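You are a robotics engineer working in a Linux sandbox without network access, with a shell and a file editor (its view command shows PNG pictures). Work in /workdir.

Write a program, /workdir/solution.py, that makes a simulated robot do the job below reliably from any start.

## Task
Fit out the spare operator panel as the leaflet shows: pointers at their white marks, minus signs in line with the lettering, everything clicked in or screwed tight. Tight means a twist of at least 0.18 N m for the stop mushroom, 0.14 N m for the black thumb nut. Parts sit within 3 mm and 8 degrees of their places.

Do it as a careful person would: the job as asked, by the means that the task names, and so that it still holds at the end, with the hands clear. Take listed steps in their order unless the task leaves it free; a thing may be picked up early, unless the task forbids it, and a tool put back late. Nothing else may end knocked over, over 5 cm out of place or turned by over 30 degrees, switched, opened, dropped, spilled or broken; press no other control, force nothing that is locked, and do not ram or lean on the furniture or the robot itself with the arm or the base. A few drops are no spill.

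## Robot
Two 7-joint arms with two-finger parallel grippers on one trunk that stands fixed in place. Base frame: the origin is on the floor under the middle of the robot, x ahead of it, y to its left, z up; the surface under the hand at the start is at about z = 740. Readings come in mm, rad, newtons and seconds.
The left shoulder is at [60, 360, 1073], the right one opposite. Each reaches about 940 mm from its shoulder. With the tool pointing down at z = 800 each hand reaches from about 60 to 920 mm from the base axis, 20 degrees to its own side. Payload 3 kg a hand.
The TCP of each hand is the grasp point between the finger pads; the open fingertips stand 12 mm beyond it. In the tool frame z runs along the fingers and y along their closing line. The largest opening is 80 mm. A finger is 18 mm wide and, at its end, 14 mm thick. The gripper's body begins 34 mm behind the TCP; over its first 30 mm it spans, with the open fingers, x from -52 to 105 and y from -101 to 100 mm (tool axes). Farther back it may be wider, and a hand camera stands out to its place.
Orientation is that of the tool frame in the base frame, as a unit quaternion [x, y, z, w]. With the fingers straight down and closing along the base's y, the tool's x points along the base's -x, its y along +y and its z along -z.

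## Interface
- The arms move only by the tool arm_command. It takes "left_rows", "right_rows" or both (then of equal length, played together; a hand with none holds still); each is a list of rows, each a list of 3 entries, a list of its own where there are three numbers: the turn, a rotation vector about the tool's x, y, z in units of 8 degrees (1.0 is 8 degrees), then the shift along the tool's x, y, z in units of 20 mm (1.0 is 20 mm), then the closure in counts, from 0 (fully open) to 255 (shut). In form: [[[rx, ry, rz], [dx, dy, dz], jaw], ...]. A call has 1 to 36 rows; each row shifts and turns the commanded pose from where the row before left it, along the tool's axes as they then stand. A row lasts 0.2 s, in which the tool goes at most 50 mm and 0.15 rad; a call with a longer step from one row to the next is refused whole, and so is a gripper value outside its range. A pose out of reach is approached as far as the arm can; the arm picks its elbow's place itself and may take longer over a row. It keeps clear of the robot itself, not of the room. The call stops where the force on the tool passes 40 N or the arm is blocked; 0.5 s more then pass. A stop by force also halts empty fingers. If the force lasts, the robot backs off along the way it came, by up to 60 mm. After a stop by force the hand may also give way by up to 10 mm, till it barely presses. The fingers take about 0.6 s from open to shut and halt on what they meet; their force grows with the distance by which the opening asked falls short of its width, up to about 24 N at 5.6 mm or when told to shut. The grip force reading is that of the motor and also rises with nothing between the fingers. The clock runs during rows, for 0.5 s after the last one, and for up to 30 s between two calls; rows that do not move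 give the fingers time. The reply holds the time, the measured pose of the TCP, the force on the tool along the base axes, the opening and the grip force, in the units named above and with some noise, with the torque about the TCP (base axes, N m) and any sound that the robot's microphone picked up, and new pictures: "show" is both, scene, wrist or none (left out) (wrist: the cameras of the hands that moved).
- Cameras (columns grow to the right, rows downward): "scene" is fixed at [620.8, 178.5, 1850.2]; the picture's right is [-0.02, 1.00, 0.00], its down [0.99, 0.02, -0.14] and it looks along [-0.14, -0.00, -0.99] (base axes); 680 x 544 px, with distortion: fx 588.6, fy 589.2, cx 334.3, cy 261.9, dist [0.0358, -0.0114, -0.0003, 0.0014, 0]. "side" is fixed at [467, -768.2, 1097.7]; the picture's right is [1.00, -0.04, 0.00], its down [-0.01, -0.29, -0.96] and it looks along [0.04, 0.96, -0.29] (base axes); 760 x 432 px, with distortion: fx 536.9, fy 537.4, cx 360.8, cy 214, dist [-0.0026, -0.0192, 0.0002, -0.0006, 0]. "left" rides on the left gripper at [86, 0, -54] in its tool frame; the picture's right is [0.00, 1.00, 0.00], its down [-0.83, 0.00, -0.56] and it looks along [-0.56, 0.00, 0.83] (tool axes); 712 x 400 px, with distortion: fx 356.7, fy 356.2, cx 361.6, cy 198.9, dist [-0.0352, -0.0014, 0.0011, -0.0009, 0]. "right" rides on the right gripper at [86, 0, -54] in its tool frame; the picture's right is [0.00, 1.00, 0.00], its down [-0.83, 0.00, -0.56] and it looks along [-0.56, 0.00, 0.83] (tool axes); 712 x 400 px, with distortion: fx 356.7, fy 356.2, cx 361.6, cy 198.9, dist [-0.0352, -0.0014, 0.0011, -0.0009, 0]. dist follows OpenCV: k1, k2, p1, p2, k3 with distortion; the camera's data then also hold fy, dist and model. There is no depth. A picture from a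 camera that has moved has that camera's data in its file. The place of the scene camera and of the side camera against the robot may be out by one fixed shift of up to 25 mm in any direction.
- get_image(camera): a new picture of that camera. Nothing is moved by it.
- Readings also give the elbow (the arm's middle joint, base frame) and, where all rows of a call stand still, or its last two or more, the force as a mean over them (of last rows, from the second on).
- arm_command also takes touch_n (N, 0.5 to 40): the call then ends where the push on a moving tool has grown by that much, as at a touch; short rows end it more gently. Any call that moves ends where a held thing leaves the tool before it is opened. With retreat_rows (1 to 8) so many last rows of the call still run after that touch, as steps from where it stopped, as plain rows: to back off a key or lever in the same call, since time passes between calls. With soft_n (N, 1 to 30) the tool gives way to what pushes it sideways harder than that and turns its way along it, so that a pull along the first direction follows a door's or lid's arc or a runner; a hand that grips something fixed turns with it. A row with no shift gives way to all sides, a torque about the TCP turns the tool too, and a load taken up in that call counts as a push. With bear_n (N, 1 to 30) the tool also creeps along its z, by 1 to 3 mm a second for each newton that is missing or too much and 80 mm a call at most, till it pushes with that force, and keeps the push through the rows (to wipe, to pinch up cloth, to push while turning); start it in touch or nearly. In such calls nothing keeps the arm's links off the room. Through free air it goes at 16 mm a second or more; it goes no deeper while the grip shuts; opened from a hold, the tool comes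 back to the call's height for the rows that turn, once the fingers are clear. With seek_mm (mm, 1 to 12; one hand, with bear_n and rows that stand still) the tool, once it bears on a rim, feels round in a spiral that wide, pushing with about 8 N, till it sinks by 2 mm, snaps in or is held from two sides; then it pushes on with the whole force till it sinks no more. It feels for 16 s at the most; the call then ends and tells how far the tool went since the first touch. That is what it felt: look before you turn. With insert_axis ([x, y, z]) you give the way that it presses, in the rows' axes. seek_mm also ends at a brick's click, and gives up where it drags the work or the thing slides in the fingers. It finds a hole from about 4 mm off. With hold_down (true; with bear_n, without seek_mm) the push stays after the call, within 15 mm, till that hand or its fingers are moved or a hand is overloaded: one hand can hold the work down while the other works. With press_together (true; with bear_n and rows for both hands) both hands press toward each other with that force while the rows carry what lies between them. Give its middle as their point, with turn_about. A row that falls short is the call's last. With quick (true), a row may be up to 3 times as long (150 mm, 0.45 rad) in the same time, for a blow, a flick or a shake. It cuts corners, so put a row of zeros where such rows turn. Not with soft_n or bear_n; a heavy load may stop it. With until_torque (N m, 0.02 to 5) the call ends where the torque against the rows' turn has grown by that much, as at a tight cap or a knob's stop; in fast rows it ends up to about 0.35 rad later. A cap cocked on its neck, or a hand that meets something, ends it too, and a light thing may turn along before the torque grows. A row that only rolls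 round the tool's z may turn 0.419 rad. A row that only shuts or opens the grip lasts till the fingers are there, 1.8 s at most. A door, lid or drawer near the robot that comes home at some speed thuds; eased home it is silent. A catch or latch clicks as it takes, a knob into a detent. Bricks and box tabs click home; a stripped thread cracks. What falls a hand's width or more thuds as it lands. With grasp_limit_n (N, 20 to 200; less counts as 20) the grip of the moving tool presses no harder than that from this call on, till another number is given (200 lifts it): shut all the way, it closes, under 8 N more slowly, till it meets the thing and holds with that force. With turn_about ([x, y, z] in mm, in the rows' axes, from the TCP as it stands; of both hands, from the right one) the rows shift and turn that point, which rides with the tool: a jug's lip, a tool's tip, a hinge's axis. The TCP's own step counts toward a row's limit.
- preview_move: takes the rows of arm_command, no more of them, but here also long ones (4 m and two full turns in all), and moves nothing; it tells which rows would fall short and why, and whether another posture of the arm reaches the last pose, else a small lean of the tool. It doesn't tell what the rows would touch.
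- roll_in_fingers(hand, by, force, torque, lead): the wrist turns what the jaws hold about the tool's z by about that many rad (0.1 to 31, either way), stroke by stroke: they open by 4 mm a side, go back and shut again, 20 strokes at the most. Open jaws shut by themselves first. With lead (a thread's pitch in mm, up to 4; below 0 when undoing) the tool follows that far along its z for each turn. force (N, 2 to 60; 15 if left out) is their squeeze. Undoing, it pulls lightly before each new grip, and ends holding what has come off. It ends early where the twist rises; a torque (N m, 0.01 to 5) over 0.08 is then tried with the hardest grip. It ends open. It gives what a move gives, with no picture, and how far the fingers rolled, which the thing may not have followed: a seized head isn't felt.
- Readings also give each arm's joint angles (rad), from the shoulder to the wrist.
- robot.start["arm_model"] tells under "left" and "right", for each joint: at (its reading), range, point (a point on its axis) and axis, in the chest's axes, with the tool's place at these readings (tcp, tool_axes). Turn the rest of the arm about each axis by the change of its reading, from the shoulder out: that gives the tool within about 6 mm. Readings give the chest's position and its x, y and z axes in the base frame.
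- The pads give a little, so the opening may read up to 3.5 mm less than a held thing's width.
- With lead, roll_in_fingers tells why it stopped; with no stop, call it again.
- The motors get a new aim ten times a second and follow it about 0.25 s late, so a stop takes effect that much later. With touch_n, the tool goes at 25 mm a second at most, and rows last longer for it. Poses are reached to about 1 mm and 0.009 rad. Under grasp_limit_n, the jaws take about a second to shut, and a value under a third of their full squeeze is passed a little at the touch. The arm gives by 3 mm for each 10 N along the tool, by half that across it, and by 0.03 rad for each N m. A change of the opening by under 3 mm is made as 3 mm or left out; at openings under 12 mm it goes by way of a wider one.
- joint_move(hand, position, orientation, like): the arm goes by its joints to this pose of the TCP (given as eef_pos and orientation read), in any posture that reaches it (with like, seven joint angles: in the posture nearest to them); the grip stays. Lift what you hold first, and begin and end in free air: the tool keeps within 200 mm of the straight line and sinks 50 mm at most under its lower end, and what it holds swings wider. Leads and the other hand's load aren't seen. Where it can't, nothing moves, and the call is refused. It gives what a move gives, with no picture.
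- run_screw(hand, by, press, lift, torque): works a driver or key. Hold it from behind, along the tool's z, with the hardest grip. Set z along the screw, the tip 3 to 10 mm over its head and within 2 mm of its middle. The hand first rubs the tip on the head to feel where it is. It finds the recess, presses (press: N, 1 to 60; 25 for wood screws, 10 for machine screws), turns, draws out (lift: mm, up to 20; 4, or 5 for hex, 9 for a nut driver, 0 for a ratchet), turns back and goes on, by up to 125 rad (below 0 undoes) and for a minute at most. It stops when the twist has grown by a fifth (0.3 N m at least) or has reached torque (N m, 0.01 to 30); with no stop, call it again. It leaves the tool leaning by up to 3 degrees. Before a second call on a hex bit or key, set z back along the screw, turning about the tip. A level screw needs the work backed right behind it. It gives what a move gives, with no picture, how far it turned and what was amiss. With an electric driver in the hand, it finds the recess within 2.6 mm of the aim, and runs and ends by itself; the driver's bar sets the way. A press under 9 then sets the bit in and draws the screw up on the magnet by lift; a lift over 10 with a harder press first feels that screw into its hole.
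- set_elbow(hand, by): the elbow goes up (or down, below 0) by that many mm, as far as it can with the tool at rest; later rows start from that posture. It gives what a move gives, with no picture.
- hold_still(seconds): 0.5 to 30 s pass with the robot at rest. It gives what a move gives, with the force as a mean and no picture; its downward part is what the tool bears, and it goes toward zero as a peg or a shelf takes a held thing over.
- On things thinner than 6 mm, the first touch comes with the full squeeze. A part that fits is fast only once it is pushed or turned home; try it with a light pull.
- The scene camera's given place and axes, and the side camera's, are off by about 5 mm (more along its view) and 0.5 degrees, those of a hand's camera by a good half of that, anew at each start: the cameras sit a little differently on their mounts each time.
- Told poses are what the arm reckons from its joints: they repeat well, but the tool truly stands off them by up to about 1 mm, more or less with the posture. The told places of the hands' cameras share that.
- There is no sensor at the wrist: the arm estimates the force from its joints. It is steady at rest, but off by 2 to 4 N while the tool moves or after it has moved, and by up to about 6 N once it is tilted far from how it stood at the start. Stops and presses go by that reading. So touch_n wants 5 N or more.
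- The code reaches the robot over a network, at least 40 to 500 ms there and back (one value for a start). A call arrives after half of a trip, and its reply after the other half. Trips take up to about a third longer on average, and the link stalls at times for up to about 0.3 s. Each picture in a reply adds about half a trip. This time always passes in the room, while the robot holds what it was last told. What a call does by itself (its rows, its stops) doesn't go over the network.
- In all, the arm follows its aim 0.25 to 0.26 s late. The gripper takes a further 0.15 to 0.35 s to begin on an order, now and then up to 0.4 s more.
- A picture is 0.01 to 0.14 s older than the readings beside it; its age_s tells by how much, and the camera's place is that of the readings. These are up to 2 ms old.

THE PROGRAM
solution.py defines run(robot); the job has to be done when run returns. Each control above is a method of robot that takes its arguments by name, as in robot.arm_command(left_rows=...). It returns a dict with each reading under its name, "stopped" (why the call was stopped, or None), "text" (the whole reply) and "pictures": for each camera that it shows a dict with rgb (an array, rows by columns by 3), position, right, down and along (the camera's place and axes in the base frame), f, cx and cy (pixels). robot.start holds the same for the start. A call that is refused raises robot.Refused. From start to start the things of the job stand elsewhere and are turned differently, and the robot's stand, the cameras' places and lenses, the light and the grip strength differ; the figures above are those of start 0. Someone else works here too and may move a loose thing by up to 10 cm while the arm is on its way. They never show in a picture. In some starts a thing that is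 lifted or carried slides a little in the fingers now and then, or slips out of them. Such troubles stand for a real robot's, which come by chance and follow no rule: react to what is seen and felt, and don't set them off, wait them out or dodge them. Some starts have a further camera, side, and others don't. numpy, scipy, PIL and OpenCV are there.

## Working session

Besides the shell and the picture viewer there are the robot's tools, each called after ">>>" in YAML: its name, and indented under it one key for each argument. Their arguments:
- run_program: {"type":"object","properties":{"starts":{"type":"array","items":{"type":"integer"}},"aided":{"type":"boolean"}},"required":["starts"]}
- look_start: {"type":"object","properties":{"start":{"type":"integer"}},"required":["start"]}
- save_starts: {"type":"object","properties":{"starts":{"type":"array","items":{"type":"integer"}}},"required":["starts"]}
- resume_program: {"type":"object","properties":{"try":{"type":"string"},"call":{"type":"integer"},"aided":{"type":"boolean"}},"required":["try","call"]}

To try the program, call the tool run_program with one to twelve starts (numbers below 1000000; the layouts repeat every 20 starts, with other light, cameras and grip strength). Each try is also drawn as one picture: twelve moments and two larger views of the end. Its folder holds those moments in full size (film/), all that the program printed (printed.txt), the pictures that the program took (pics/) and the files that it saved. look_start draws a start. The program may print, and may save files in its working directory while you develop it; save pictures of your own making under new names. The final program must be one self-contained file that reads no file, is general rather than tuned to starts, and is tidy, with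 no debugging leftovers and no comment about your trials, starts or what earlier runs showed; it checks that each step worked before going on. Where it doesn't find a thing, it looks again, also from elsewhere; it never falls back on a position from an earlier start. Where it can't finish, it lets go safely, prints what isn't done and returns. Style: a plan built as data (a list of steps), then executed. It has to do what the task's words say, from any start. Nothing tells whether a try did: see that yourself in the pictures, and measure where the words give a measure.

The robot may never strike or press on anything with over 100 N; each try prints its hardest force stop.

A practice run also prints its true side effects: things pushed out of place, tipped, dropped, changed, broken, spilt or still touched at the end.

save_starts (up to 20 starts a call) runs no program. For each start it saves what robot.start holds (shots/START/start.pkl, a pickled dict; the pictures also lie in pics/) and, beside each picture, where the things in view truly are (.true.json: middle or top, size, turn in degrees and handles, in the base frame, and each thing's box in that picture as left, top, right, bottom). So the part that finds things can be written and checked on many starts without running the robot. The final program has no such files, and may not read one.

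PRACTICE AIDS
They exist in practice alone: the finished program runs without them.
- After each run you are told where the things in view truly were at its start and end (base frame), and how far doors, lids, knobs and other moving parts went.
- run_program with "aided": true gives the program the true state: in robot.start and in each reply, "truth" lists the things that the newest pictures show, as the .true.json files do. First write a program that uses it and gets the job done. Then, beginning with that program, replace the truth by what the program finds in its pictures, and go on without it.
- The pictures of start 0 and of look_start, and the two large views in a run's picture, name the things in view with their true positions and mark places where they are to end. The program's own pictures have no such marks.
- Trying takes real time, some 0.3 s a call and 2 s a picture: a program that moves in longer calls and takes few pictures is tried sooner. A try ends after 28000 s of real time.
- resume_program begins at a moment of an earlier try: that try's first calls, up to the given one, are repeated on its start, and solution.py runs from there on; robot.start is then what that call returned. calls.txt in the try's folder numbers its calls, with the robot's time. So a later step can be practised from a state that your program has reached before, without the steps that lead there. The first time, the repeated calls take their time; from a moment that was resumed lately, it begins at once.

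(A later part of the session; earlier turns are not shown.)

View /tmp/m.png

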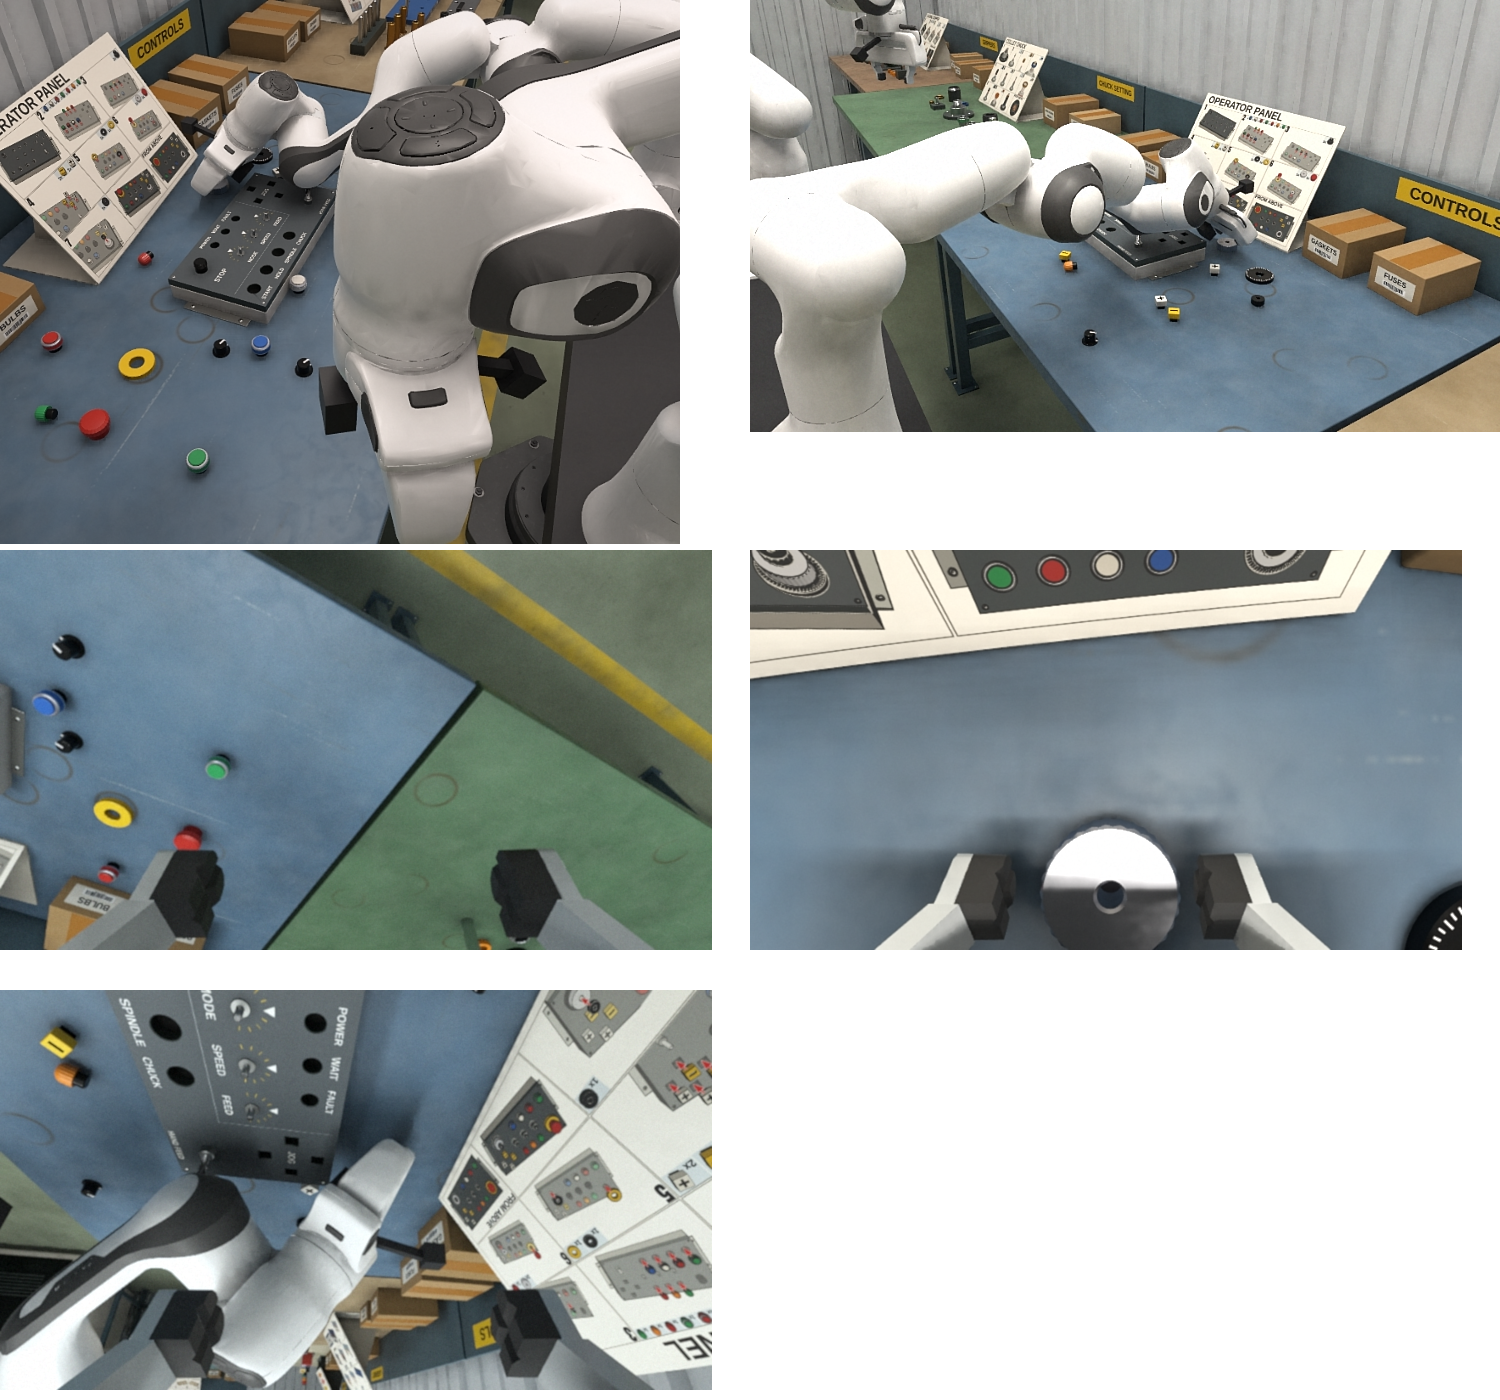

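```bash
cd /workdir/runs; grep -H "STOPPED" 02[2-6]*/log.txt | grep -v start215 | sed 's/log.txt:   STOPPED: stopped//; s/(the readings are from after the stop); the commanded//' | cut -c1-200; grep -c blocked 026_start215/log.txt;  grep blocked 026_start215/log.txt | cut -c1-200
```

```text
022_start1/ in row 8 (right hand): the force on the tool passed its limit at 40 N (the readings are from after the stop); the commande [-155.5    2.6  -23. ] [-0.1 -0.9 -0.9]
022_start1/ in row 7 (right hand): the force on the tool passed its limit at 40 N (the readings are from after the stop); the commande [-154.9    4.2  -19.8] [ 0.2 -0.3 -2.6]
022_start1/ in row 3 (right hand): the force on the tool passed its limit at 40 N (the readings are from after the stop); the commande [-155.2    2.1  -23.2] [ 0.6 -0.7 -1.3]
022_start10/ in row 1 (right hand): the force on the tool passed its limit at 40 N (the readings are from after the stop); the commande [-186.4  -72.8  -32.4] [1.3 2.8 1.5]
022_start11/ in row 3 (right hand): the held thing left the tool; the commanded pose is now the measured one [-133.5 -175.9   79.7] [-0.6 -1.2 -2.6]
022_start11/ in row 3 (left hand): the held thing left the tool; the commanded pose is now the measured one [-17.2 338.6  80.4] [-0.4 -2.6 -0.5]
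022_start14/ in row 1 (left hand): the force on the tool passed its limit at 40 N  [ 76.2 422.8 -34.1] [-0.2  0.9  1.1]
023_start6/ in row 7 (right hand): the force on the tool passed its limit at 40 N (the readings are from after the stop); the commande [-130.8 -271.2  -30.2] [0.9 0.6 0.6]
024_start100/ in row 1 (right hand): the force on the tool passed its limit at 40 N (the readings are from after the stop); the commande [  72.6 -111.1   14.6] [ 0.6 -1.3  0.2]
024_start100/ in row 1 (right hand): the force on the tool passed its limit at 40 N (the readings are from after the stop); the commande [  12.6 -112.7   14.2] [ 1.8 -0.5  0.3]
024_start106/ in row 8 (right hand): the held thing left the tool; the commanded pose is now the measured one [  12.8 -111.9   78.8] [-1.8 -0.7  0.3]
024_start108/ in row 1 (right hand): the force on the tool passed its limit at 40 N (the readings are from after the stop); the commande [161.5  -7.4 -31.5] [-0.3 -0.4  1.6]
026_start205/ in row 4 (right hand): the held thing left the tool; the commanded pose is now the measured one [-52.4  -0.6  50.9] [ 1.3 -1.7 -0.3]
026_start205/ in row 3 (right hand): the force on the tool passed its limit at 43 N (the readings are from after the stop); the commande [ -20.4 -110.1   51.2] [ 1.2 -0.6 -1.2]
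026_start205/ in row 3 (left hand): the force on the tool passed its limit at 40 N  [  4.5 -39.3  17.5] [0.8 0.3 1.5]
026_start205/ in row 2 (right hand): the force on the tool passed its limit at 40 N (the readings are from after the stop); the commande [  12.8 -110.7   14.4] [ 0.  -0.4  0.4]
026_start205/ in row 5 (right hand): the force on the tool passed its limit at 40 N (the readings are from after the stop); the commande [ 103.  -194.3  -31.6] [ 1.5  0.1 -1.5]
026_start205/ in row 7 (right hand): the force on the tool passed its limit at 40 N (the readings are from after the stop); the commande [-114.5 -136.2  -28.9] [ 1.1 -2.7  0.6]
026_start207/ in row 8 (left hand): the force on the tool passed its limit at 40 N  [108.1 165.3 -30.6] [-0.7  0.1 -0.1]
026_start207/ in row 16 (left hand): the held thing left the tool; the commanded pose is now the measured one [-55.3 159.7  50.5] [-0.9  0.7 -1.2]
026_start210/ in row 5 (left hand): the force on the tool passed its limit at 43 N  [-48.8  38.   35.6] [-2.7 -0.8  4.7]
22
   STOPPED: stopped in row 8 (left hand): the arm was blocked (forearm on something outside); the commanded pose is now the measured one [184.9 105.1 -21.1] [1.4 1.8 2.1]
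   STOPPED: stopped in row 2 (left hand): the arm was blocked (forearm on something outside); the commanded pose is now the measured one [185.3 104.9 -21.4] [1.1 1.2 1.2]
   STOPPED: stopped in row 8 (left hand): the arm was blocked (forearm on something outside); the commanded pose is now the measured one [186.4 104.6 -20.7] [ 1.9  1.2 -0.1]
   STOPPED: stopped in row 3 (left hand): the arm was blocked; the commanded pose is now the measured one [187.3 104.3 -19.6] [ 2.5  0.8 -0.1]
   STOPPED: stopped in row 8 (left hand): the arm was blocked (forearm on something outside); the commanded pose is now the measured one [185.7 104.9 -20.4] [ 1.8  1.9 -2. ]
   STOPPED: stopped in row 3 (left hand): the arm was blocked; the commanded pose is now the measured one [187.4 104.2 -18.6] [ 1.8  1.4 -2.1]
   STOPPED: stopped in row 3 (left hand): the arm was blocked (forearm on something outside); the commanded pose is now the measured one [189.7 105.  -18.3] [ 3.4  1.5 -2.6]
   STOPPED: stopped in row 8 (left hand): the arm was blocked (forearm on something outside); the commanded pose is now the measured one [187.7 103.5 -18.7] [2.2 1.6 0.8]
   STOPPED: stopped in row 3 (left hand): the arm was blocked; the commanded pose is now the measured one [187.4 104.8 -19.3] [1.9 0.  1.1]
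   STOPPED: stopped in row 3 (right hand): the arm was blocked (forearm on something outside); the commanded pose is now the measured one [ 171.6 -142.1   -8.3] [-3.  -1.6 -0.6]
   STOPPED: stopped in row 2 (right hand): the arm was blocked (forearm on something outside); the commanded pose is now the measured one [ 170.8 -142.2   -8.7] [-0.9 -1.5 -0.8]
   STOPPED: stopped in row 3 (right hand): the arm was blocked (forearm on something outside); the commanded pose is now the measured one [ 172.2 -141.4    3.1] [-0.3 -1.1 -1.8]
   STOPPED: stopped in row 7 (right hand): the arm was blocked (forearm on something outside); the commanded pose is now the measured one [ 173.8 -140.2   -6. ] [-1.8 -0.8 -0.3]
   STOPPED: stopped in row 4 (right hand): the arm was blocked; the commanded pose is now the measured one [ 175.3 -139.9   -4.3] [-2.4 -0.5 -0.7]
   STOPPED: stopped in row 3 (right hand): the arm was blocked; the commanded pose is now the measured one [ 174.9 -140.    -3.8] [-1.  -1.5 -1.5]
   STOPPED: stopped in row 4 (right hand): the arm was blocked (forearm on something outside); the commanded pose is now the measured one [ 171.2 -141.7   -9.9] [-2.1 -1.5  2.1]
   STOPPED: stopped in row 3 (right hand): the arm was blocked (forearm on something outside); the commanded pose is now the measured one [ 174.  -140.6   -7.8] [-0.8 -1.3  0.5]
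   STOPPED: stopped in row 4 (right hand): the arm was blocked (forearm on something outside); the commanded pose is now the measured one [ 174.3 -140.7   -7.3] [-1.7 -1.2 -1.6]
   STOPPED: stopped in row 3 (right hand): the arm was blocked; the commanded pose is now the measured one [ 170.5 -142.4   -9.9] [-1.  -1.  -1.4]
   STOPPED: stopped in row 3 (right hand): the arm was blocked (forearm on something outside); the commanded pose is now the measured one [ 171.4 -141.5   -8.6] [-0.5 -0.6  0.2]
   STOPPED: stopped in row 4 (right hand): the arm was blocked (forearm on something outside); the commanded pose is now the measured one [ 174.2 -139.8   -6. ] [-1.4  0.  -1.5]
   STOPPED: stopped in row 4 (right hand): the arm was blocked (forearm on something outside); the commanded pose is now the measured one [ 175.  -140.4   -5.3] [-1.1 -0.1 -1.1]
```

```bash
cd /workdir/dev; cat t_plan.py; cat t_tip.py; cat dv.py
```

```text
from dv import *
from multiprocessing import Pool
import os
cv2.setNumThreads(1)
class Rb: pass
def setup(k):
    d=next(datasets([k])); rb=Rb(); rb.start=pickle.load(open('../shots/%d/start.pkl'%k,'rb'))
    arms=[Arm(rb,s) for s in ('left','right')]
    for a in arms: a.adopt(d['C'][a.side])
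    room=Room(); S=[Scene(v) for v in d['V']]
    if not os.path.exists('/tmp/inv%d.pkl'%k): pickle.dump([(f.name,f.p,f.R) for f in distinct([f for s in S for n in KINDS for f in s.find(n,False)],[s.name for s in PLAN])],open('/tmp/inv%d.pkl'%k,'wb'))
    room.loose=[Part(*a) for a in pickle.load(open('/tmp/inv%d.pkl'%k,'rb'))]
    for s in S: room.map_back(s)
    return d,arms,room
def one(k):
    d,arms,room=setup(k); out='%d n%d:'%(k,len(room.loose)); tmax=0
    U,V=np.meshgrid(np.arange(400,60,-4.),np.arange(720,-720,-4.),indexing='ij'); P=np.stack([U,V,0*U-46],-1); acc=np.zeros(U.shape+(3,),np.uint8)
    for i in (3,7,0,4): v=d['V'][i]; m=v.shows(P); acc[m]=v.sample(v.rgb,P)[m]
    for y,f,l in zip(COLUMNS,room.front,room.leaning): cv2.circle(acc,(int((720-y)/4),int((400-f)/4)),1,(0,255,0) if l else (255,0,0),-1)
    for step in PLAN:
        for it in range(4):
            t=time.time(); part=min([p for p in room.loose if p.name==step.name],key=lambda p:np.linalg.norm(p.p-step.home.p))
            m=choose(room,arms,part,step); tmax=max(tmax,time.time()-t)
            cost,g,arm,pl=(m.cost,m.grasp,m.arm,m.place) if m else (np.inf,0,0,0)
            if cost==np.inf: out+=' [%s NONE %s]'%(step.name,part.middle.round()[:2]); room.loose.remove(part); break
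            room.loose.remove(part)
            seated=np.allclose(pl.goal.p,step.home.p)
            if pl.goal.level<0: out+=' [%s MOVE %s%s c%.0f p%.0f w%.0f d%.1f]'%(step.name,part.middle[:2].round().astype(int).tolist(),arm.side[0],cost,pitch_of(g.R),g.width,g.doubt)
            elif not seated: out+=' tip%s%.0f/%.0f'%(arm.side[0],pitch_of(pl.R),cost)
            elif pitch_of(g.R)>1 or cost>4: out+=' (%s c%.1f p%.0f s%.1f)'%(step.name,cost,pitch_of(g.R),pl.short)
            if seated: room.fitted.append(step.home); break
            room.loose.append(pl.goal)
    return out+' t%.1f'%tmax,acc
if __name__=='__main__':
    R=Pool(2).map(one,list(map(int,sys.argv[1:])) or range(20),1)
    for r in R: print(r[0])
    grid([r[1] for r in R],4)
from t_plan import *
def stage(k,name):
    d,arms,room=setup(k); i=[s.name for s in PLAN].index(name)
    for s in PLAN[:i]:
        room.loose.remove(next(p for p in room.loose if p.name==s.name)); room.fitted.append(s.home)
    return arms,room,PLAN[i]
def case(a):
    k,name,tilt,seed=a; rng=np.random.default_rng(seed); arms,room,step=stage(k,name)
    old=next(p for p in room.loose if p.name==name); room.loose.remove(old)
    while True:
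        xy=old.middle[:2]+rng.uniform(0,1)*(np.array(step.xy)-old.middle[:2])+rng.normal(0,40,2)
        level=0 if over_panel(xy,-12) else TABLE
        part=resting(name,xy,yawed(rng.uniform(0,360))@turn([0,tilt,0]),level)
        g=room.gaps(part.points+[0,0,1])
        if np.delete(g,[-2]+([-4] if level==0 else [])).min()>0.5: break
    room.loose.append(part); out='%d %s %d at %s:'%(k,name,tilt,part.middle.round().astype(int).tolist()); t=time.time()
    for it in range(6):
        m=choose(room,arms,part,step)
        if not m: out+=' NONE'; break
        sp=lambda R:-np.degrees(np.arcsin(R[2,0]))
        out+=' [%s c%.0f %.0f>%.0f %s%.0f]'%(m.arm.side[0],m.cost,sp(m.grasp.R),sp(m.place.R),'T' if m.place.goal.level else 'P',m.place.goal.tilt)
        if m.seats: break
        room.loose.remove(part); g=m.place.goal; tl=min(g.kind.tilts,key=lambda t:abs(t-g.tilt+8))
        part=resting(name,g.middle[:2],yawed(heading(g.R[:,2]))@turn([0,tl,0]),g.level) if round(g.tilt) not in g.kind.tilts else g
        room.loose.append(part)
    return out+' t%.0f'%(time.time()-t)
if __name__=='__main__':
    A=[(n,t) for n in ('red button','knob','minus keycap','stop mushroom','thumb nut','red lens') for t in KINDS[n].tilts for _ in range(2)]
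    s0=int(sys.argv[1])
    for r in Pool(2).imap(case,[((i*7+s0)%20,n,t,i+100*s0) for i,(n,t) in enumerate(A)]): print(r,flush=True)
from lib import *
import pickle,time,glob,json,sys,os
from PIL import Image
np.set_printoptions(suppress=True,linewidth=200,precision=2)
def loadpic(path):
    path=path.replace('.png','')
    d=json.load(open(path+'.json')); d['rgb']=np.array(Image.open(path+'.png').convert('RGB')); return d
def grid(ims,cols,path='/tmp/m.png'):
    h=max(m.shape[0] for m in ims); w=max(m.shape[1] for m in ims)
    ims=[np.pad(m,((0,h-m.shape[0]),(0,w-m.shape[1]),(0,0))) for m in ims]
    while len(ims)%cols: ims.append(ims[0]*0)
    Image.fromarray(np.vstack([np.hstack(ims[i:i+cols]) for i in range(0,len(ims),cols)])).save(path)
NAME={'hand feed wheel':'hand wheel','pointer knob':'knob','white plus keycap':'plus keycap','yellow minus keycap':'minus keycap'}
def true_part(t,cal):
    n=NAME.get(t['name'],t['name'].replace('lamp ','').replace('push ',''))
    R=yawed(t['yaw']+(90 if n=='knob' else 0))
    if 'lens' in n: R=yawed(t['yaw']+90)@turn([0,94,0])
    p=np.array(t['centre'])-R[:,2]*t['size'][2]/2-((cal.origin+[5,0,0]).round(-1)-[5,0,0])*[1,1,0]-[0,0,786]
    return Part(n,p,R)
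def datasets(only=None):
    for f in sorted(glob.glob('/workdir/runs/01[456]_start*/data.pkl'),key=lambda f:int(f.split('start')[1].split('/')[0])%20):
        s=int(f.split('start')[1].split('/')[0])
        if s in (22,28) or (only and s%20 not in only): continue
        d=pickle.load(open(f,'rb')); d['start']=s; d['dir']=f[:-8]; d['C']={}
        for side in ('left','right'):
            c=Calibration(*d['cal'][side]); c.origin=c.origin-[5,0,0]; top=np.mgrid[-80:81:4,-160:161:4,0:1][...,0].T
            V=[View(loadpic(f),80,c) for f in sorted(glob.glob(d['dir']+'pics/*%s.png'%side))[2:6]]
            c.grey=np.median(np.vstack([v.sample(v.rgb,top)[v.shows(top)] for v in V]),0); d['C'][side]=c
        d['truth']=[true_part(t,c) for t in json.load(open('/workdir/shots/%d/pics/000_scene.true.json'%(s%20)))['things']]
        d['V']=[View(p,w,d['C'][side]) for side,p,w in d['views']]
        yield d
def crop(v,part,size=100,outline=True,text=''):
    c=v.project(part.middle); sc=size/(70*v.scale(part.middle))
    M=np.array([[sc,0,size/2-c[0]*sc],[0,sc,size/2-c[1]*sc]]); m=cv2.warpAffine(v.rgb,M,(size,size),flags=cv2.INTER_CUBIC)
    m=(255*(m/255.)**0.75).astype(np.uint8)
    if outline:
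        P,_,_=model_edges(v,part)
        for q in v.project(P)@M[:,:2].T+M[:,2]: cv2.circle(m,(int(q[0]*16),int(q[1]*16)),6,(0,255,0),-1,cv2.LINE_AA,4)
    for i,t in enumerate(text.split('\n')): cv2.putText(m,t,(1,9+10*i),0,0.33,(255,255,0),1)
    return m
def kept(run):
    """yield tag, view, part, truth, time for a run folder"""
    metas={}
    for f in glob.glob('/workdir/runs/%s/pics/*.json'%run):
        if 'true' in f: continue
        metas.setdefault(tuple(np.round(json.load(open(f))['position'],1)),[]).append(f[:-5])
    used={}
    for tag,side,pos,w,c,name,p,R,truth,t in pickle.load(open('/workdir/runs/%s/kept.pkl'%run,'rb')):
        k=tuple(np.round(pos,1)); fs=sorted(metas.get(k,[]))
        if not fs: continue
        i=used.get(k,0); used[k]=i+1; f=fs[min(i,len(fs)-1)]
        c=Calibration(*c)
        if int(run[:3])<23: c.origin=c.origin-[5,0,0]; p=p+[5,0,0]
        yield Kept(tag,f,w,c,Part(name,p,R),truth,t,run)
class Kept:
    def __init__(s,tag,f,w,c,part,truth,t,run): s.tag,s.f,s.w,s.c,s.part,s.truth,s.t,s.run=tag,f,w,c,part,truth,t,run
    @cached_property
    def view(s): return View(loadpic(s.f),s.w,s.c)
    @property
    def true(s):
        T=[true_part(t,s.c) for t in s.truth or []]; T=[t for t in T if t.name==s.part.name]
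        return min(T,key=lambda t:np.linalg.norm(t.p-s.part.p),default=None)
def runs(prefix): return sorted(os.path.basename(f) for f in glob.glob('/workdir/runs/%s_start*'%prefix) if os.path.exists(f+'/kept.pkl'))
def surveys(prefix):
    """run, survey views, true parts"""
    for run in runs(prefix):
        K=list(kept(run)); C={}
        for k in K: C.setdefault('left' if 'left' in k.f else 'right',k.c)
        fs=sorted(glob.glob('/workdir/runs/%s/pics/*.png'%run),key=lambda f:int(os.path.basename(f).split('_')[0])); fs=[f[:-4] for f in fs]
        i=fs.index(K[0].f); fs=fs[i-8:i]
        s=int(run.split('start')[1])
        truth=[true_part(t,C['left']) for t in json.load(open('/workdir/shots/%d/pics/000_scene.true.json'%(s%20)))['things']]
        yield run,[View(loadpic(f),80,C[f.split('_')[-1]]) for f in fs],truth
```

```bash
cd /workdir/runs/026_start207; a=$(grep -n "STEP knob" log.txt | head -1 | cut -d: -f1); b=$(grep -n "STEP plus" log.txt | head -1 | cut -d: -f1); sed -n "${a},${b}p" log.txt | grep -v reposed | cut -c1-200 | head -130
```

```text
STEP knob (4, 66) attempt 0 t 792.8
  move left [ 65.9 225.2 -36.4] cost 2.3 yaw -75 pitch -0 w 20 doubt 0.0 -> [ 4.  66.   2.4] pitch 0
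   sight [ 64.2 226.9 -36.4] tilt 0 agreement 1.80 match 0.81 n 12 | true-est [-0.2  1.1 -0.6] dyaw -0.1 tilt 0
  move left [ 64.2 226.9 -36.4] cost 2.2 yaw -73 pitch -0 w 20 doubt 0.0 -> [ 4.  66.   2.4] pitch 0
   agree [ 0.7 -0.1  0. ] turn -0.1 share 0.91 match 0.89 | true-est [-1.   1.2 -0.6] dyaw 0.0 tilt 0
   grip [ 0.5  0.4 -0.2] w 19.3 of 20.0 [-0.2  0.3  0.2] 30.6
   hold [ 0.   0.5 -1.7] share 0.39 w 19.3 | true-est [-2.6 -0.2 -0.2] dyaw 8.8 tilt 1
TROUBLE the knob can't be put down as it is held
   hold [ 0. -0. -1.] share 0.52 w 19.3 | true-est [-2.1  0.6  0.8] dyaw 0.9 tilt 1
   down [1.3 0.  1.4] [-2.6  0.4  5.7] short 0.0
STEP knob (4, 66) attempt 1 t 852.9
  move left [ 50.  400.  -36.5] cost 1.8 yaw 47 pitch -0 w 20 doubt 0.0 -> [ 4.  66.   2.4] pitch 0
   sight [ 50.5 400.7 -36.4] tilt 0 agreement 1.85 match 0.85 n 12 | true-est [-1.5  0.3 -0.6] dyaw -0.0 tilt 0
  move left [ 50.5 400.7 -36.4] cost 1.7 yaw 36 pitch -0 w 20 doubt 0.0 -> [ 4.  66.   2.4] pitch 0
   agree [ 0.1 -0.   0. ] turn 0.1 share 0.93 match 0.92 | true-est [-1.7  0.4 -0.6] dyaw -0.1 tilt 0
   grip [-0.3 -0.2  0.2] w 19.1 of 20.0 [-0.1  0.2 -1. ] 31.3
   SABOTAGE knob [ 50.7 400.7  49.9]
TROUBLE the part slipped out of the fingers
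STEP knob (4, 66) attempt 2 t 882.8
   examine ['105 z12 -0.55 -309.90', '180 z10 -0.54 -440.93', '0 z10 -0.50 -476.08', '0 z14 -0.58 -484.27', '99 z9 -0.46 -325.02', '175 z15 -0.46 -433.98', '3 z6 -0.35 -281.99'] [12.9 66.4 11.6] | tru
  move left [-161.9  321.5  -36.4] cost 3.3 yaw 45 pitch -10 w 20 doubt 0.0 -> [ 4.  66.   2.4] pitch 10
   sight [-162.   322.4  -36.4] tilt 0 agreement 1.80 match 0.83 n 12 | true-est [-1.  -0.4 -0.6] dyaw 0.2 tilt 0
  move left [-162.   322.4  -36.4] cost 3.1 yaw 47 pitch -10 w 20 doubt 0.0 -> [ 4.  66.   2.4] pitch 10
   agree [ 0.  -0.3  0. ] turn 0.1 share 0.90 match 0.87 | true-est [-1.  -0.1 -0.6] dyaw 0.1 tilt 0
   grip [ 0.1 -0.1  0.4] w 19.1 of 20.0 [0.  1.2 0.2] 31.1
   STOPPED: stopped in row 16 (left hand): the held thing left the tool; the commanded pose is now the measured one [-55.3 159.7  50.5] [-0.9  0.7 -1.2]
TROUBLE the part slipped out of the fingers
STEP knob (4, 66) attempt 3 t 924.1
   examine ['105 z12 -0.51 -308.89', '180 z10 -0.59 -439.30', '0 z10 -0.50 -465.15', '0 z14 -0.53 -525.36', '96 z27 -0.59 -294.15', '167 z17 -0.52 -430.16', '7 z4 -0.32 -258.29'] [13.1 65.9 11.6] | tr
   examine ['0 z-36 1.79 1.00', '105 z-34 1.15 0.54', '180 z-36 0.83 0.46'] [ 59.3 406.  -36.5] | true-est [-1.3  1.  -0.5] dyaw 0.3 tilt 0
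  move left [ 59.3 406.  -36.5] cost 1.8 yaw 6 pitch -0 w 20 doubt 0.0 -> [ 4.  66.   2.4] pitch 0
   sight [ 59.8 406.1 -36.5] tilt 0 agreement 1.89 match 0.89 n 12 | true-est [-1.8  0.9 -0.5] dyaw -0.0 tilt 0
  move left [ 59.8 406.1 -36.5] cost 1.7 yaw 6 pitch -0 w 20 doubt 0.0 -> [ 4.  66.   2.4] pitch 0
   agree [ 0.2 -0.   0. ] turn 0.3 share 0.88 match 0.92 | true-est [-2.   0.9 -0.5] dyaw -0.3 tilt 0
   grip [-0.2  0.1  0.3] w 19.1 of 20.0 [-0.5  1.7  0.6] 31.2
   hold [0.  1.6 2.1] share 0.90 w 18.9 | true-est [-0.2  2.1  2.5] dyaw -2.0 tilt 0
   in [ 0.6  0.2 10. ] [-0.1  0.1 -0.5] underside 12.4 short 0.0
   seek [-0.2  0.4  1.6] [ 0.4  0.4 -0.5] nd): it sank and bears again, or is held from
    heard: snap
   push [-0.   0.3  0.2] [-5.8  3.5 20.1] True
   agree [0.3 0.  0. ] turn -1.6 share 0.99 match 0.83 | true-est [-0.3 -0.   0.1] dyaw -0.4 tilt 0
STEP knob (4, 14) attempt 0 t 988.4
   examine ['105 z-34 1.50 1.00', '0 z-36 0.88 0.87', '180 z-36 0.81 0.75'] [-163.5  243.5  -34.4] | true-est [-0.5 -0.5  0.4] dyaw -4.0 tilt 105
  move left [-163.5  243.5  -34.4] cost 10.2 yaw -176 pitch -50 w 20 doubt 0.5 -> [ -3.  143.    0.1] pitch 55
   sight [-162.8  243.2  -34.4] tilt 105 agreement 1.75 match 0.76 n 11 | true-est [-1.2 -0.2  0.4] dyaw -3.7 tilt 105
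  move left [-162.8  243.2  -34.4] cost 10.0 yaw -176 pitch -50 w 20 doubt 0.5 -> [ -3.  143.    0.1] pitch 55
   agree [ 0.3 -0.1  0. ] turn 0.1 share 0.89 match 0.85 | true-est [-1.5 -0.1  0.4] dyaw -3.9 tilt 105
   grip [0.2 0.3 0.7] w 26.5 of 20.0 [ 0.   0.3 -0.3] 31.4
TROUBLE the knob wasn't gripped as meant
STEP knob (4, 14) attempt 1 t 1050.9
   examine ['105 z-34 1.57 1.00', '0 z-36 0.90 0.86', '180 z-36 0.79 0.75'] [-164.1  245.1  -34.4] | true-est [-0.9 -0.1  0.4] dyaw -2.8 tilt 104
  move left [-164.1  245.1  -34.4] cost 10.3 yaw 6 pitch -10 w 20 doubt 0.0 -> [  8.4 321.2 -31.9] pitch 10
   sight [-164.6  244.9  -34.4] tilt 105 agreement 1.76 match 0.87 n 11 | true-est [-0.4  0.1  0.4] dyaw -2.5 tilt 104
  move left [-164.6  244.9  -34.4] cost 10.2 yaw 6 pitch -10 w 20 doubt 0.0 -> [  8.4 321.2 -31.9] pitch 10
   agree [ 0.1 -0.   0. ] turn 0.1 share 0.87 match 0.93 | true-est [-0.5  0.1  0.4] dyaw -2.7 tilt 104
   grip [-0.1 -0.5  0.3] w 19.1 of 20.0 [ 0.3  0.5 -0.3] 30.8
   hold [0.  0.8 0. ] share 0.65 w 19.1 | true-est [ 0.9  1.1 -0.3] dyaw -2.2 tilt 103
   down [ 0.2 -0.  -0.1] [-0.3  0.9  0.7] short 0.0
  move left [  0.  325.  -34.4] cost 7.4 yaw -24 pitch 30 w 20 doubt 0.0 -> [ -3.  143.    0.1] pitch 75
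   sight [  1.2 324.1 -34.4] tilt 105 agreement 1.62 match 0.81 n 11 | true-est [-1.2  0.9  0.4] dyaw -3.5 tilt 104
  move left [  1.2 324.1 -34.4] cost 8.2 yaw -24 pitch 30 w 20 doubt 0.5 -> [ -3.  143.    0.1] pitch 75
   agree [-0.   0.2  0. ] turn 0.7 share 0.73 match 0.89 | true-est [-1.2  0.8  0.4] dyaw -4.1 tilt 104
   grip [-0.3  0.4 -0.4] w 26.5 of 20.0 [-0.4  0.7  0.3] 31.1
TROUBLE the knob wasn't gripped as meant
STEP knob (4, 14) attempt 2 t 1142.8
   examine ['105 z-34 1.63 1.00', '0 z-36 0.91 0.79', '180 z-36 0.85 0.79'] [  0.1 322.5 -34.4] | true-est [-0.1  0.5  0.4] dyaw -1.7 tilt 105
  move left [  0.1 322.5 -34.4] cost 9.2 yaw -200 pitch -50 w 20 doubt 0.5 -> [ -3.  143.    0.1] pitch 55
   sight [  0.7 321.6 -34.4] tilt 105 agreement 1.66 match 0.79 n 11 | true-est [-0.7  1.4  0.4] dyaw -0.7 tilt 105
  move left [  0.7 321.6 -34.4] cost 9.0 yaw -201 pitch -50 w 20 doubt 0.5 -> [ -3.  143.    0.1] pitch 55
   agree [0.3 0.4 0. ] turn 0.7 share 0.90 match 0.90 | true-est [-1.   1.2  0.4] dyaw -1.4 tilt 105
   grip [-0.8  0.1  0. ] w 26.5 of 20.0 [ 0.4  0.4 -0.8] 30.6
TROUBLE the knob wasn't gripped as meant
STEP knob (4, 14) attempt 3 t 1185.5
   examine ['105 z-34 1.60 1.00', '0 z-36 0.88 0.81', '180 z-36 0.86 0.78'] [  0.3 322.9 -34.4] | true-est [-0.3  0.1  0.4] dyaw -4.0 tilt 104
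  move left [  0.3 322.9 -34.4] cost 13.1 yaw -198 pitch -50 w 20 doubt 0.5 -> [ -3.  143.    0.1] pitch 55
   sight [  0.6 322.3 -34.4] tilt 105 agreement 1.73 match 0.78 n 11 | true-est [-0.6  0.7  0.4] dyaw -3.4 tilt 104
  move left [  0.6 322.3 -34.4] cost 12.9 yaw -199 pitch -50 w 20 doubt 0.5 -> [ -3.  143.    0.1] pitch 55
   agree [0.1 0.1 0. ] turn -0.1 share 0.95 match 0.89 | true-est [-0.7  0.6  0.4] dyaw -3.3 tilt 104
   grip [-0.4  0.3 -0.7] w 26.5 of 20.0 [ 0.   0.3 -1.1] 31.1
TROUBLE the knob wasn't gripped as meant
STEP knob (4, 14) attempt 4 t 1274.9
   examine ['105 z-34 1.63 1.00', '0 z-36 0.89 0.85', '180 z-36 0.87 0.77'] [  0.2 323.9 -34.4] | true-est [-0.2  0.1  0.4] dyaw -2.6 tilt 104
  move left [  0.2 323.9 -34.4] cost 14.3 yaw 72 pitch -0 w 24 doubt 0.0 -> [ 83.7 397.1 -31.9] pitch 0
   sight [  0.4 324.4 -34.4] tilt 105 agreement 1.69 match 0.74 n 11 | true-est [-0.4 -0.4  0.4] dyaw -2.5 tilt 104
  move left [  0.4 324.4 -34.4] cost 14.3 yaw 71 pitch -0 w 24 doubt 0.0 -> [ 83.7 397.1 -31.9] pitch 0
   agree [0.1 0.1 0. ] turn 0.0 share 0.82 match 0.79 | true-est [-0.5 -0.4  0.4] dyaw -2.5 tilt 104
   grip [-0.1 -0.2  0.2] w 18.7 of 23.8 [0.5 0.6 0. ] 31.5
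TROUBLE the knob wasn't gripped as meant
STEP knob (4, 14) attempt 5 t 1361.8
   examine ['105 z-34 1.61 1.00', '0 z-36 0.91 0.86', '180 z-36 0.92 0.78'] [ -1.8 324.9 -34.4] | true-est [-0.2  0.1  0.4] dyaw -3.9 tilt 105
  move left [ -1.8 324.9 -34.4] cost 14.5 yaw -18 pitch -0 w 20 doubt 0.0 -> [ 83.7 397.2 -31.9] pitch 0
   sight [ -1.8 324.6 -34.4] tilt 105 agreement 1.67 match 0.84 n 11 | true-est [-0.2  0.4  0.4] dyaw -2.4 tilt 105
  move left [ -1.8 324.6 -34.4] cost 12.3 yaw -20 pitch 30 w 20 doubt 0.0 -> [ -3.  143.    0.1] pitch 75
   sight [ -1.7 324.5 -34.4] tilt 105 agreement 1.53 match 0.80 n 11 | true-est [-0.3  0.5  0.4] dyaw -1.8 tilt 105
  move left [ -1.7 324.5 -34.4] cost 12.0 yaw -20 pitch 30 w 20 doubt 0.0 -> [ -3.  143.    0.1] pitch 75
   agree [ 1.6 -0.4  0. ] turn 0.9 share 0.70 match 0.89 | true-est [-1.9  1.   0.4] dyaw -2.7 tilt 105
   grip [-0.  -0.1  0.2] w 26.6 of 20.0 [-0.6  0.8 -0.8] 30.9
TROUBLE the knob wasn't gripped as meant
STEP knob (4, 14) attempt 6 t 1471.1
   examine ['105 z-34 1.60 1.00', '180 z-36 0.90 0.77', '0 z-36 0.86 0.84'] [ -1.9 325.7 -34.4] | true-est [-0.1  0.3  0.4] dyaw -2.9 tilt 104
  move left [ -1.9 325.7 -34.4] cost 14.5 yaw -18 pitch -0 w 20 doubt 0.0 -> [ 83.7 397.2 -31.9] pitch 0
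   sight [ -1.8 326.  -34.4] tilt 105 agreement 1.63 match 0.83 n 11 | true-est [-0.2  0.   0.4] dyaw -3.4 tilt 104
  move left [ -1.8 326.  -34.4] cost 14.3 yaw -18 pitch -0 w 20 doubt 0.0 -> [ 83.7 397.2 -31.9] pitch 0
   agree [ 0.1 -0.2  0. ] turn 0.5 share 0.75 match 0.92 | true-est [-0.2  0.3  0.4] dyaw -3.9 tilt 104
   grip [0.1 0.7 0.1] w 19.3 of 20.0 [-0.3  0.2 -0.1] 31.4
   hold [-2.7  0.7 -0.7] share 0.52 w 19.3 | true-est [-0.5  2.1 -1.3] dyaw -0.5 tilt 105
   down [-0.3 -0.1  0.6] [-0.7  0.6 -0.3] short 0.2
  move left [ 75.  400.  -34.4] cost 11.2 yaw -198 pitch -50 w 20 doubt 0.5 -> [ -3.  143.    0.1] pitch 55
   sight [ 76.7 399.3 -34.4] tilt 105 agreement 1.73 match 0.77 n 11 | true-est [-1.7  0.7  0.4] dyaw -3.7 tilt 104
  move left [ 76.7 399.3 -34.4] cost 11.1 yaw -194 pitch -50 w 20 doubt 0.5 -> [ -3.  143.    0.1] pitch 55
   agree [ 0.1 -0.2  0. ] turn -0.5 share 0.93 match 0.88 | true-est [-1.8  0.8  0.4] dyaw -3.2 tilt 104
   grip [-0.1  0.2 -0.2] w 26.5 of 20.0 [ 0.  -0.5 -0.4] 31.1
TROUBLE the knob wasn't gripped as meant
STEP knob (4, 14) attempt 7 t 1655.8
   examine ['105 z-34 1.56 1.00', '0 z-36 0.94 0.73', '180 z-36 0.83 0.80'] [ 75.9 399.9 -34.4] | true-est [-0.9  0.1  0.4] dyaw -3.7 tilt 104
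  move left [ 75.9 399.9 -34.4] cost 14.3 yaw -12 pitch -0 w 20 doubt 0.0 -> [ 84.  398.  -31.9] pitch 0
   sight [ 76.  399.7 -34.4] tilt 105 agreement 1.67 match 0.85 n 11 | true-est [-1.   0.3  0.4] dyaw -2.8 tilt 104
  move left [ 76.  399.7 -34.4] cost 14.1 yaw -13 pitch -0 w 20 doubt 0.0 -> [ 83.9 397.9 -31.9] pitch 0
   agree [-0.1 -0.1  0. ] turn -0.5 share 0.81 match 0.90 | true-est [-1.   0.3  0.4] dyaw -2.3 tilt 104
   grip [-0.4 -0.   0. ] w 19.1 of 20.0 [-1.4  0.1  0.2] 31.0
   hold [-1.1  0.8 -0.3] share 0.66 w 19.1 | true-est [ 0.9  1.4 -0.5] dyaw -2.7 tilt 105
   down [0.3 0.3 0.4] [-1.8  0.7  4.1] short 0.0
  move left [ 75.  400.  -34.4] cost 14.0 yaw -13 pitch -0 w 20 doubt 0.0 -> [ 83.9 397.9 -31.9] pitch 0
   sight [ 74.8 400.9 -34.4] tilt 105 agreement 1.68 match 0.82 n 11 | true-est [-0.8  0.1  0.4] dyaw -3.3 tilt 104
  move left [ 74.8 400.9 -34.4] cost 14.1 yaw -13 pitch -0 w 20 doubt 0.0 -> [ 84.  398.  -31.9] pitch 0
   agree [-0.  0.  0.] turn 0.7 share 0.75 match 0.91 | true-est [-0.8  0.2  0.4] dyaw -4.0 tilt 104
   grip [ 0.1 -0.4  0. ] w 19.1 of 20.0 [-1.2  0.7  0.4] 31.2
   hold [-0.6  1.2 -0.1] share 0.58 w 19.1 | true-est [ 0.7  1.5 -0.9] dyaw -3.5 tilt 105
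   down [-0.1 -0.   0.3] [-0.4  0.4  0. ] short 0.0
  move left [ 75.  400.  -34.4] cost 14.0 yaw -13 pitch -0 w 20 doubt 0.0 -> [ 84.  398.  -31.9] pitch 0
```

```bash
cd /workdir/runs/026_start207; a=$(grep -n "STEP stop mush" log.txt | head -1 | cut -d: -f1); sed -n "${a},\$p" log.txt | grep -v reposed | cut -c1-220 | head -50; echo; cd ../026_start219; grep -n "STUCK\|SABOT" log.txt
```

```text
STEP stop mushroom (48, 126) attempt 0 t 3231.5
  move left [149.7 268.8 -31.7] cost 1.1 yaw 30 pitch -0 w 40 doubt 0.0 -> [ 48.  126.   10.1] pitch 0
   sight [149.1 266.8 -31.7] tilt 0 agreement 1.96 match 1.00 n 3 
  move left [149.1 266.8 -31.7] cost 0.7 yaw 30 pitch -0 w 40 doubt 0.0 -> [ 48.  126.   10.1] pitch 0
   agree [ 0. -0.  0.] turn 0.0 share 0.85 match 1.00 
   grip [ 0.1  0.3 -0.2] w 38.7 of 39.6 [-1.1  0.4  0.4] 30.9
   SABOTAGE stop mushroom [ 48.3 126.2  59.8]
TROUBLE the part slipped out of the fingers
STEP stop mushroom (48, 126) attempt 1 t 3267.5
   examine ['180 z14 0.45 1.00', '74 z19 0.41 0.96', '0 z14 0.38 0.95', '0 z29 0.28 0.67', '172 z13 0.43 0.79', '77 z17 0.45 0.83', '9 z17 0.39 0.77'] [ 57.9 139.1  14.2] 
   survey left 100 250 stop mushroom
   survey left -160 250 stop mushroom
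   survey left -130 60 stop mushroom
   survey left 60 430 stop mushroom
   survey right 100 250 stop mushroom
   survey right -160 250 stop mushroom
   survey right -130 60 stop mushroom
   survey right 60 430 stop mushroom
   survey right 0 60 stop mushroom
   examine ['74 z-27 -0.10 -231.05', '180 z-32 -0.20 -382.19', '0 z-32 -0.16 -425.40', '69 z-23 -0.05 -189.76', '168 z-28 -0.13 -325.89', '21 z-33 -0.06 -438.09'] [ 87.5 199.7 -27.3] 
   survey left 100 250 stop mushroom
   survey left -160 250 stop mushroom
   survey left -130 60 stop mushroom
   survey left 60 430 stop mushroom
   survey right 100 250 stop mushroom
   survey right -160 250 stop mushroom
   survey right -130 60 stop mushroom
   survey right 60 430 stop mushroom
   survey right 0 60 stop mushroom
   survey right 110 40 stop mushroom
   survey right -90 200 stop mushroom
   survey right 120 260 stop mushroom
   survey right -200 430 stop mushroom
   survey right 130 500 stop mushroom
   survey left 0 60 stop mushroom
   survey left 110 40 stop mushroom
   survey left -90 200 stop mushroom
   survey left 120 260 stop mushroom
   examine ['74 z-27 -0.14 -283.95', '180 z-32 -0.29 -328.05', '0 z-32 -0.22 -394.27', '80 z-20 -0.05 -161.24', '177 z-24 -0.12 -229.33', '12 z-33 -0.10 -319.08'] [ 79.9 190.4 -27.3] 
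   survey left 100 250 stop mushroom
   survey left -160 250 stop mushroom
   survey left -130 60 stop mushroom
   survey left 60 430 stop mushroom
   survey right 100 250 stop mushroom
   survey right -160 250 stop mushroom
   survey right -130 60 stop mushroom
   survey right 60 430 stop mushroom
   survey right 0 60 stop mushroom
   survey right 110 40 stop mushroom
   survey right -90 200 stop mushroom

89:   SABOTAGE red button [39.5 70.  59.4]
176:   SABOTAGE knob [ -2.9 122.1  61.6]
344:STUCK the knob couldn't be fitted
362:   SABOTAGE plus keycap [ -39.6 -232.8   49.7]
408:   SABOTAGE scale ring [  49.1 -168.5   80.2]
431:   SABOTAGE stop collar [ 47.5 124.9  60.3]
450:   SABOTAGE hand wheel [ -49.6 -112.4   79.5]
473:   SABOTAGE stop mushroom [  8.5 204.4  61.1]
496:   SABOTAGE thumb nut [ -61.3 -289.6   80. ]
```

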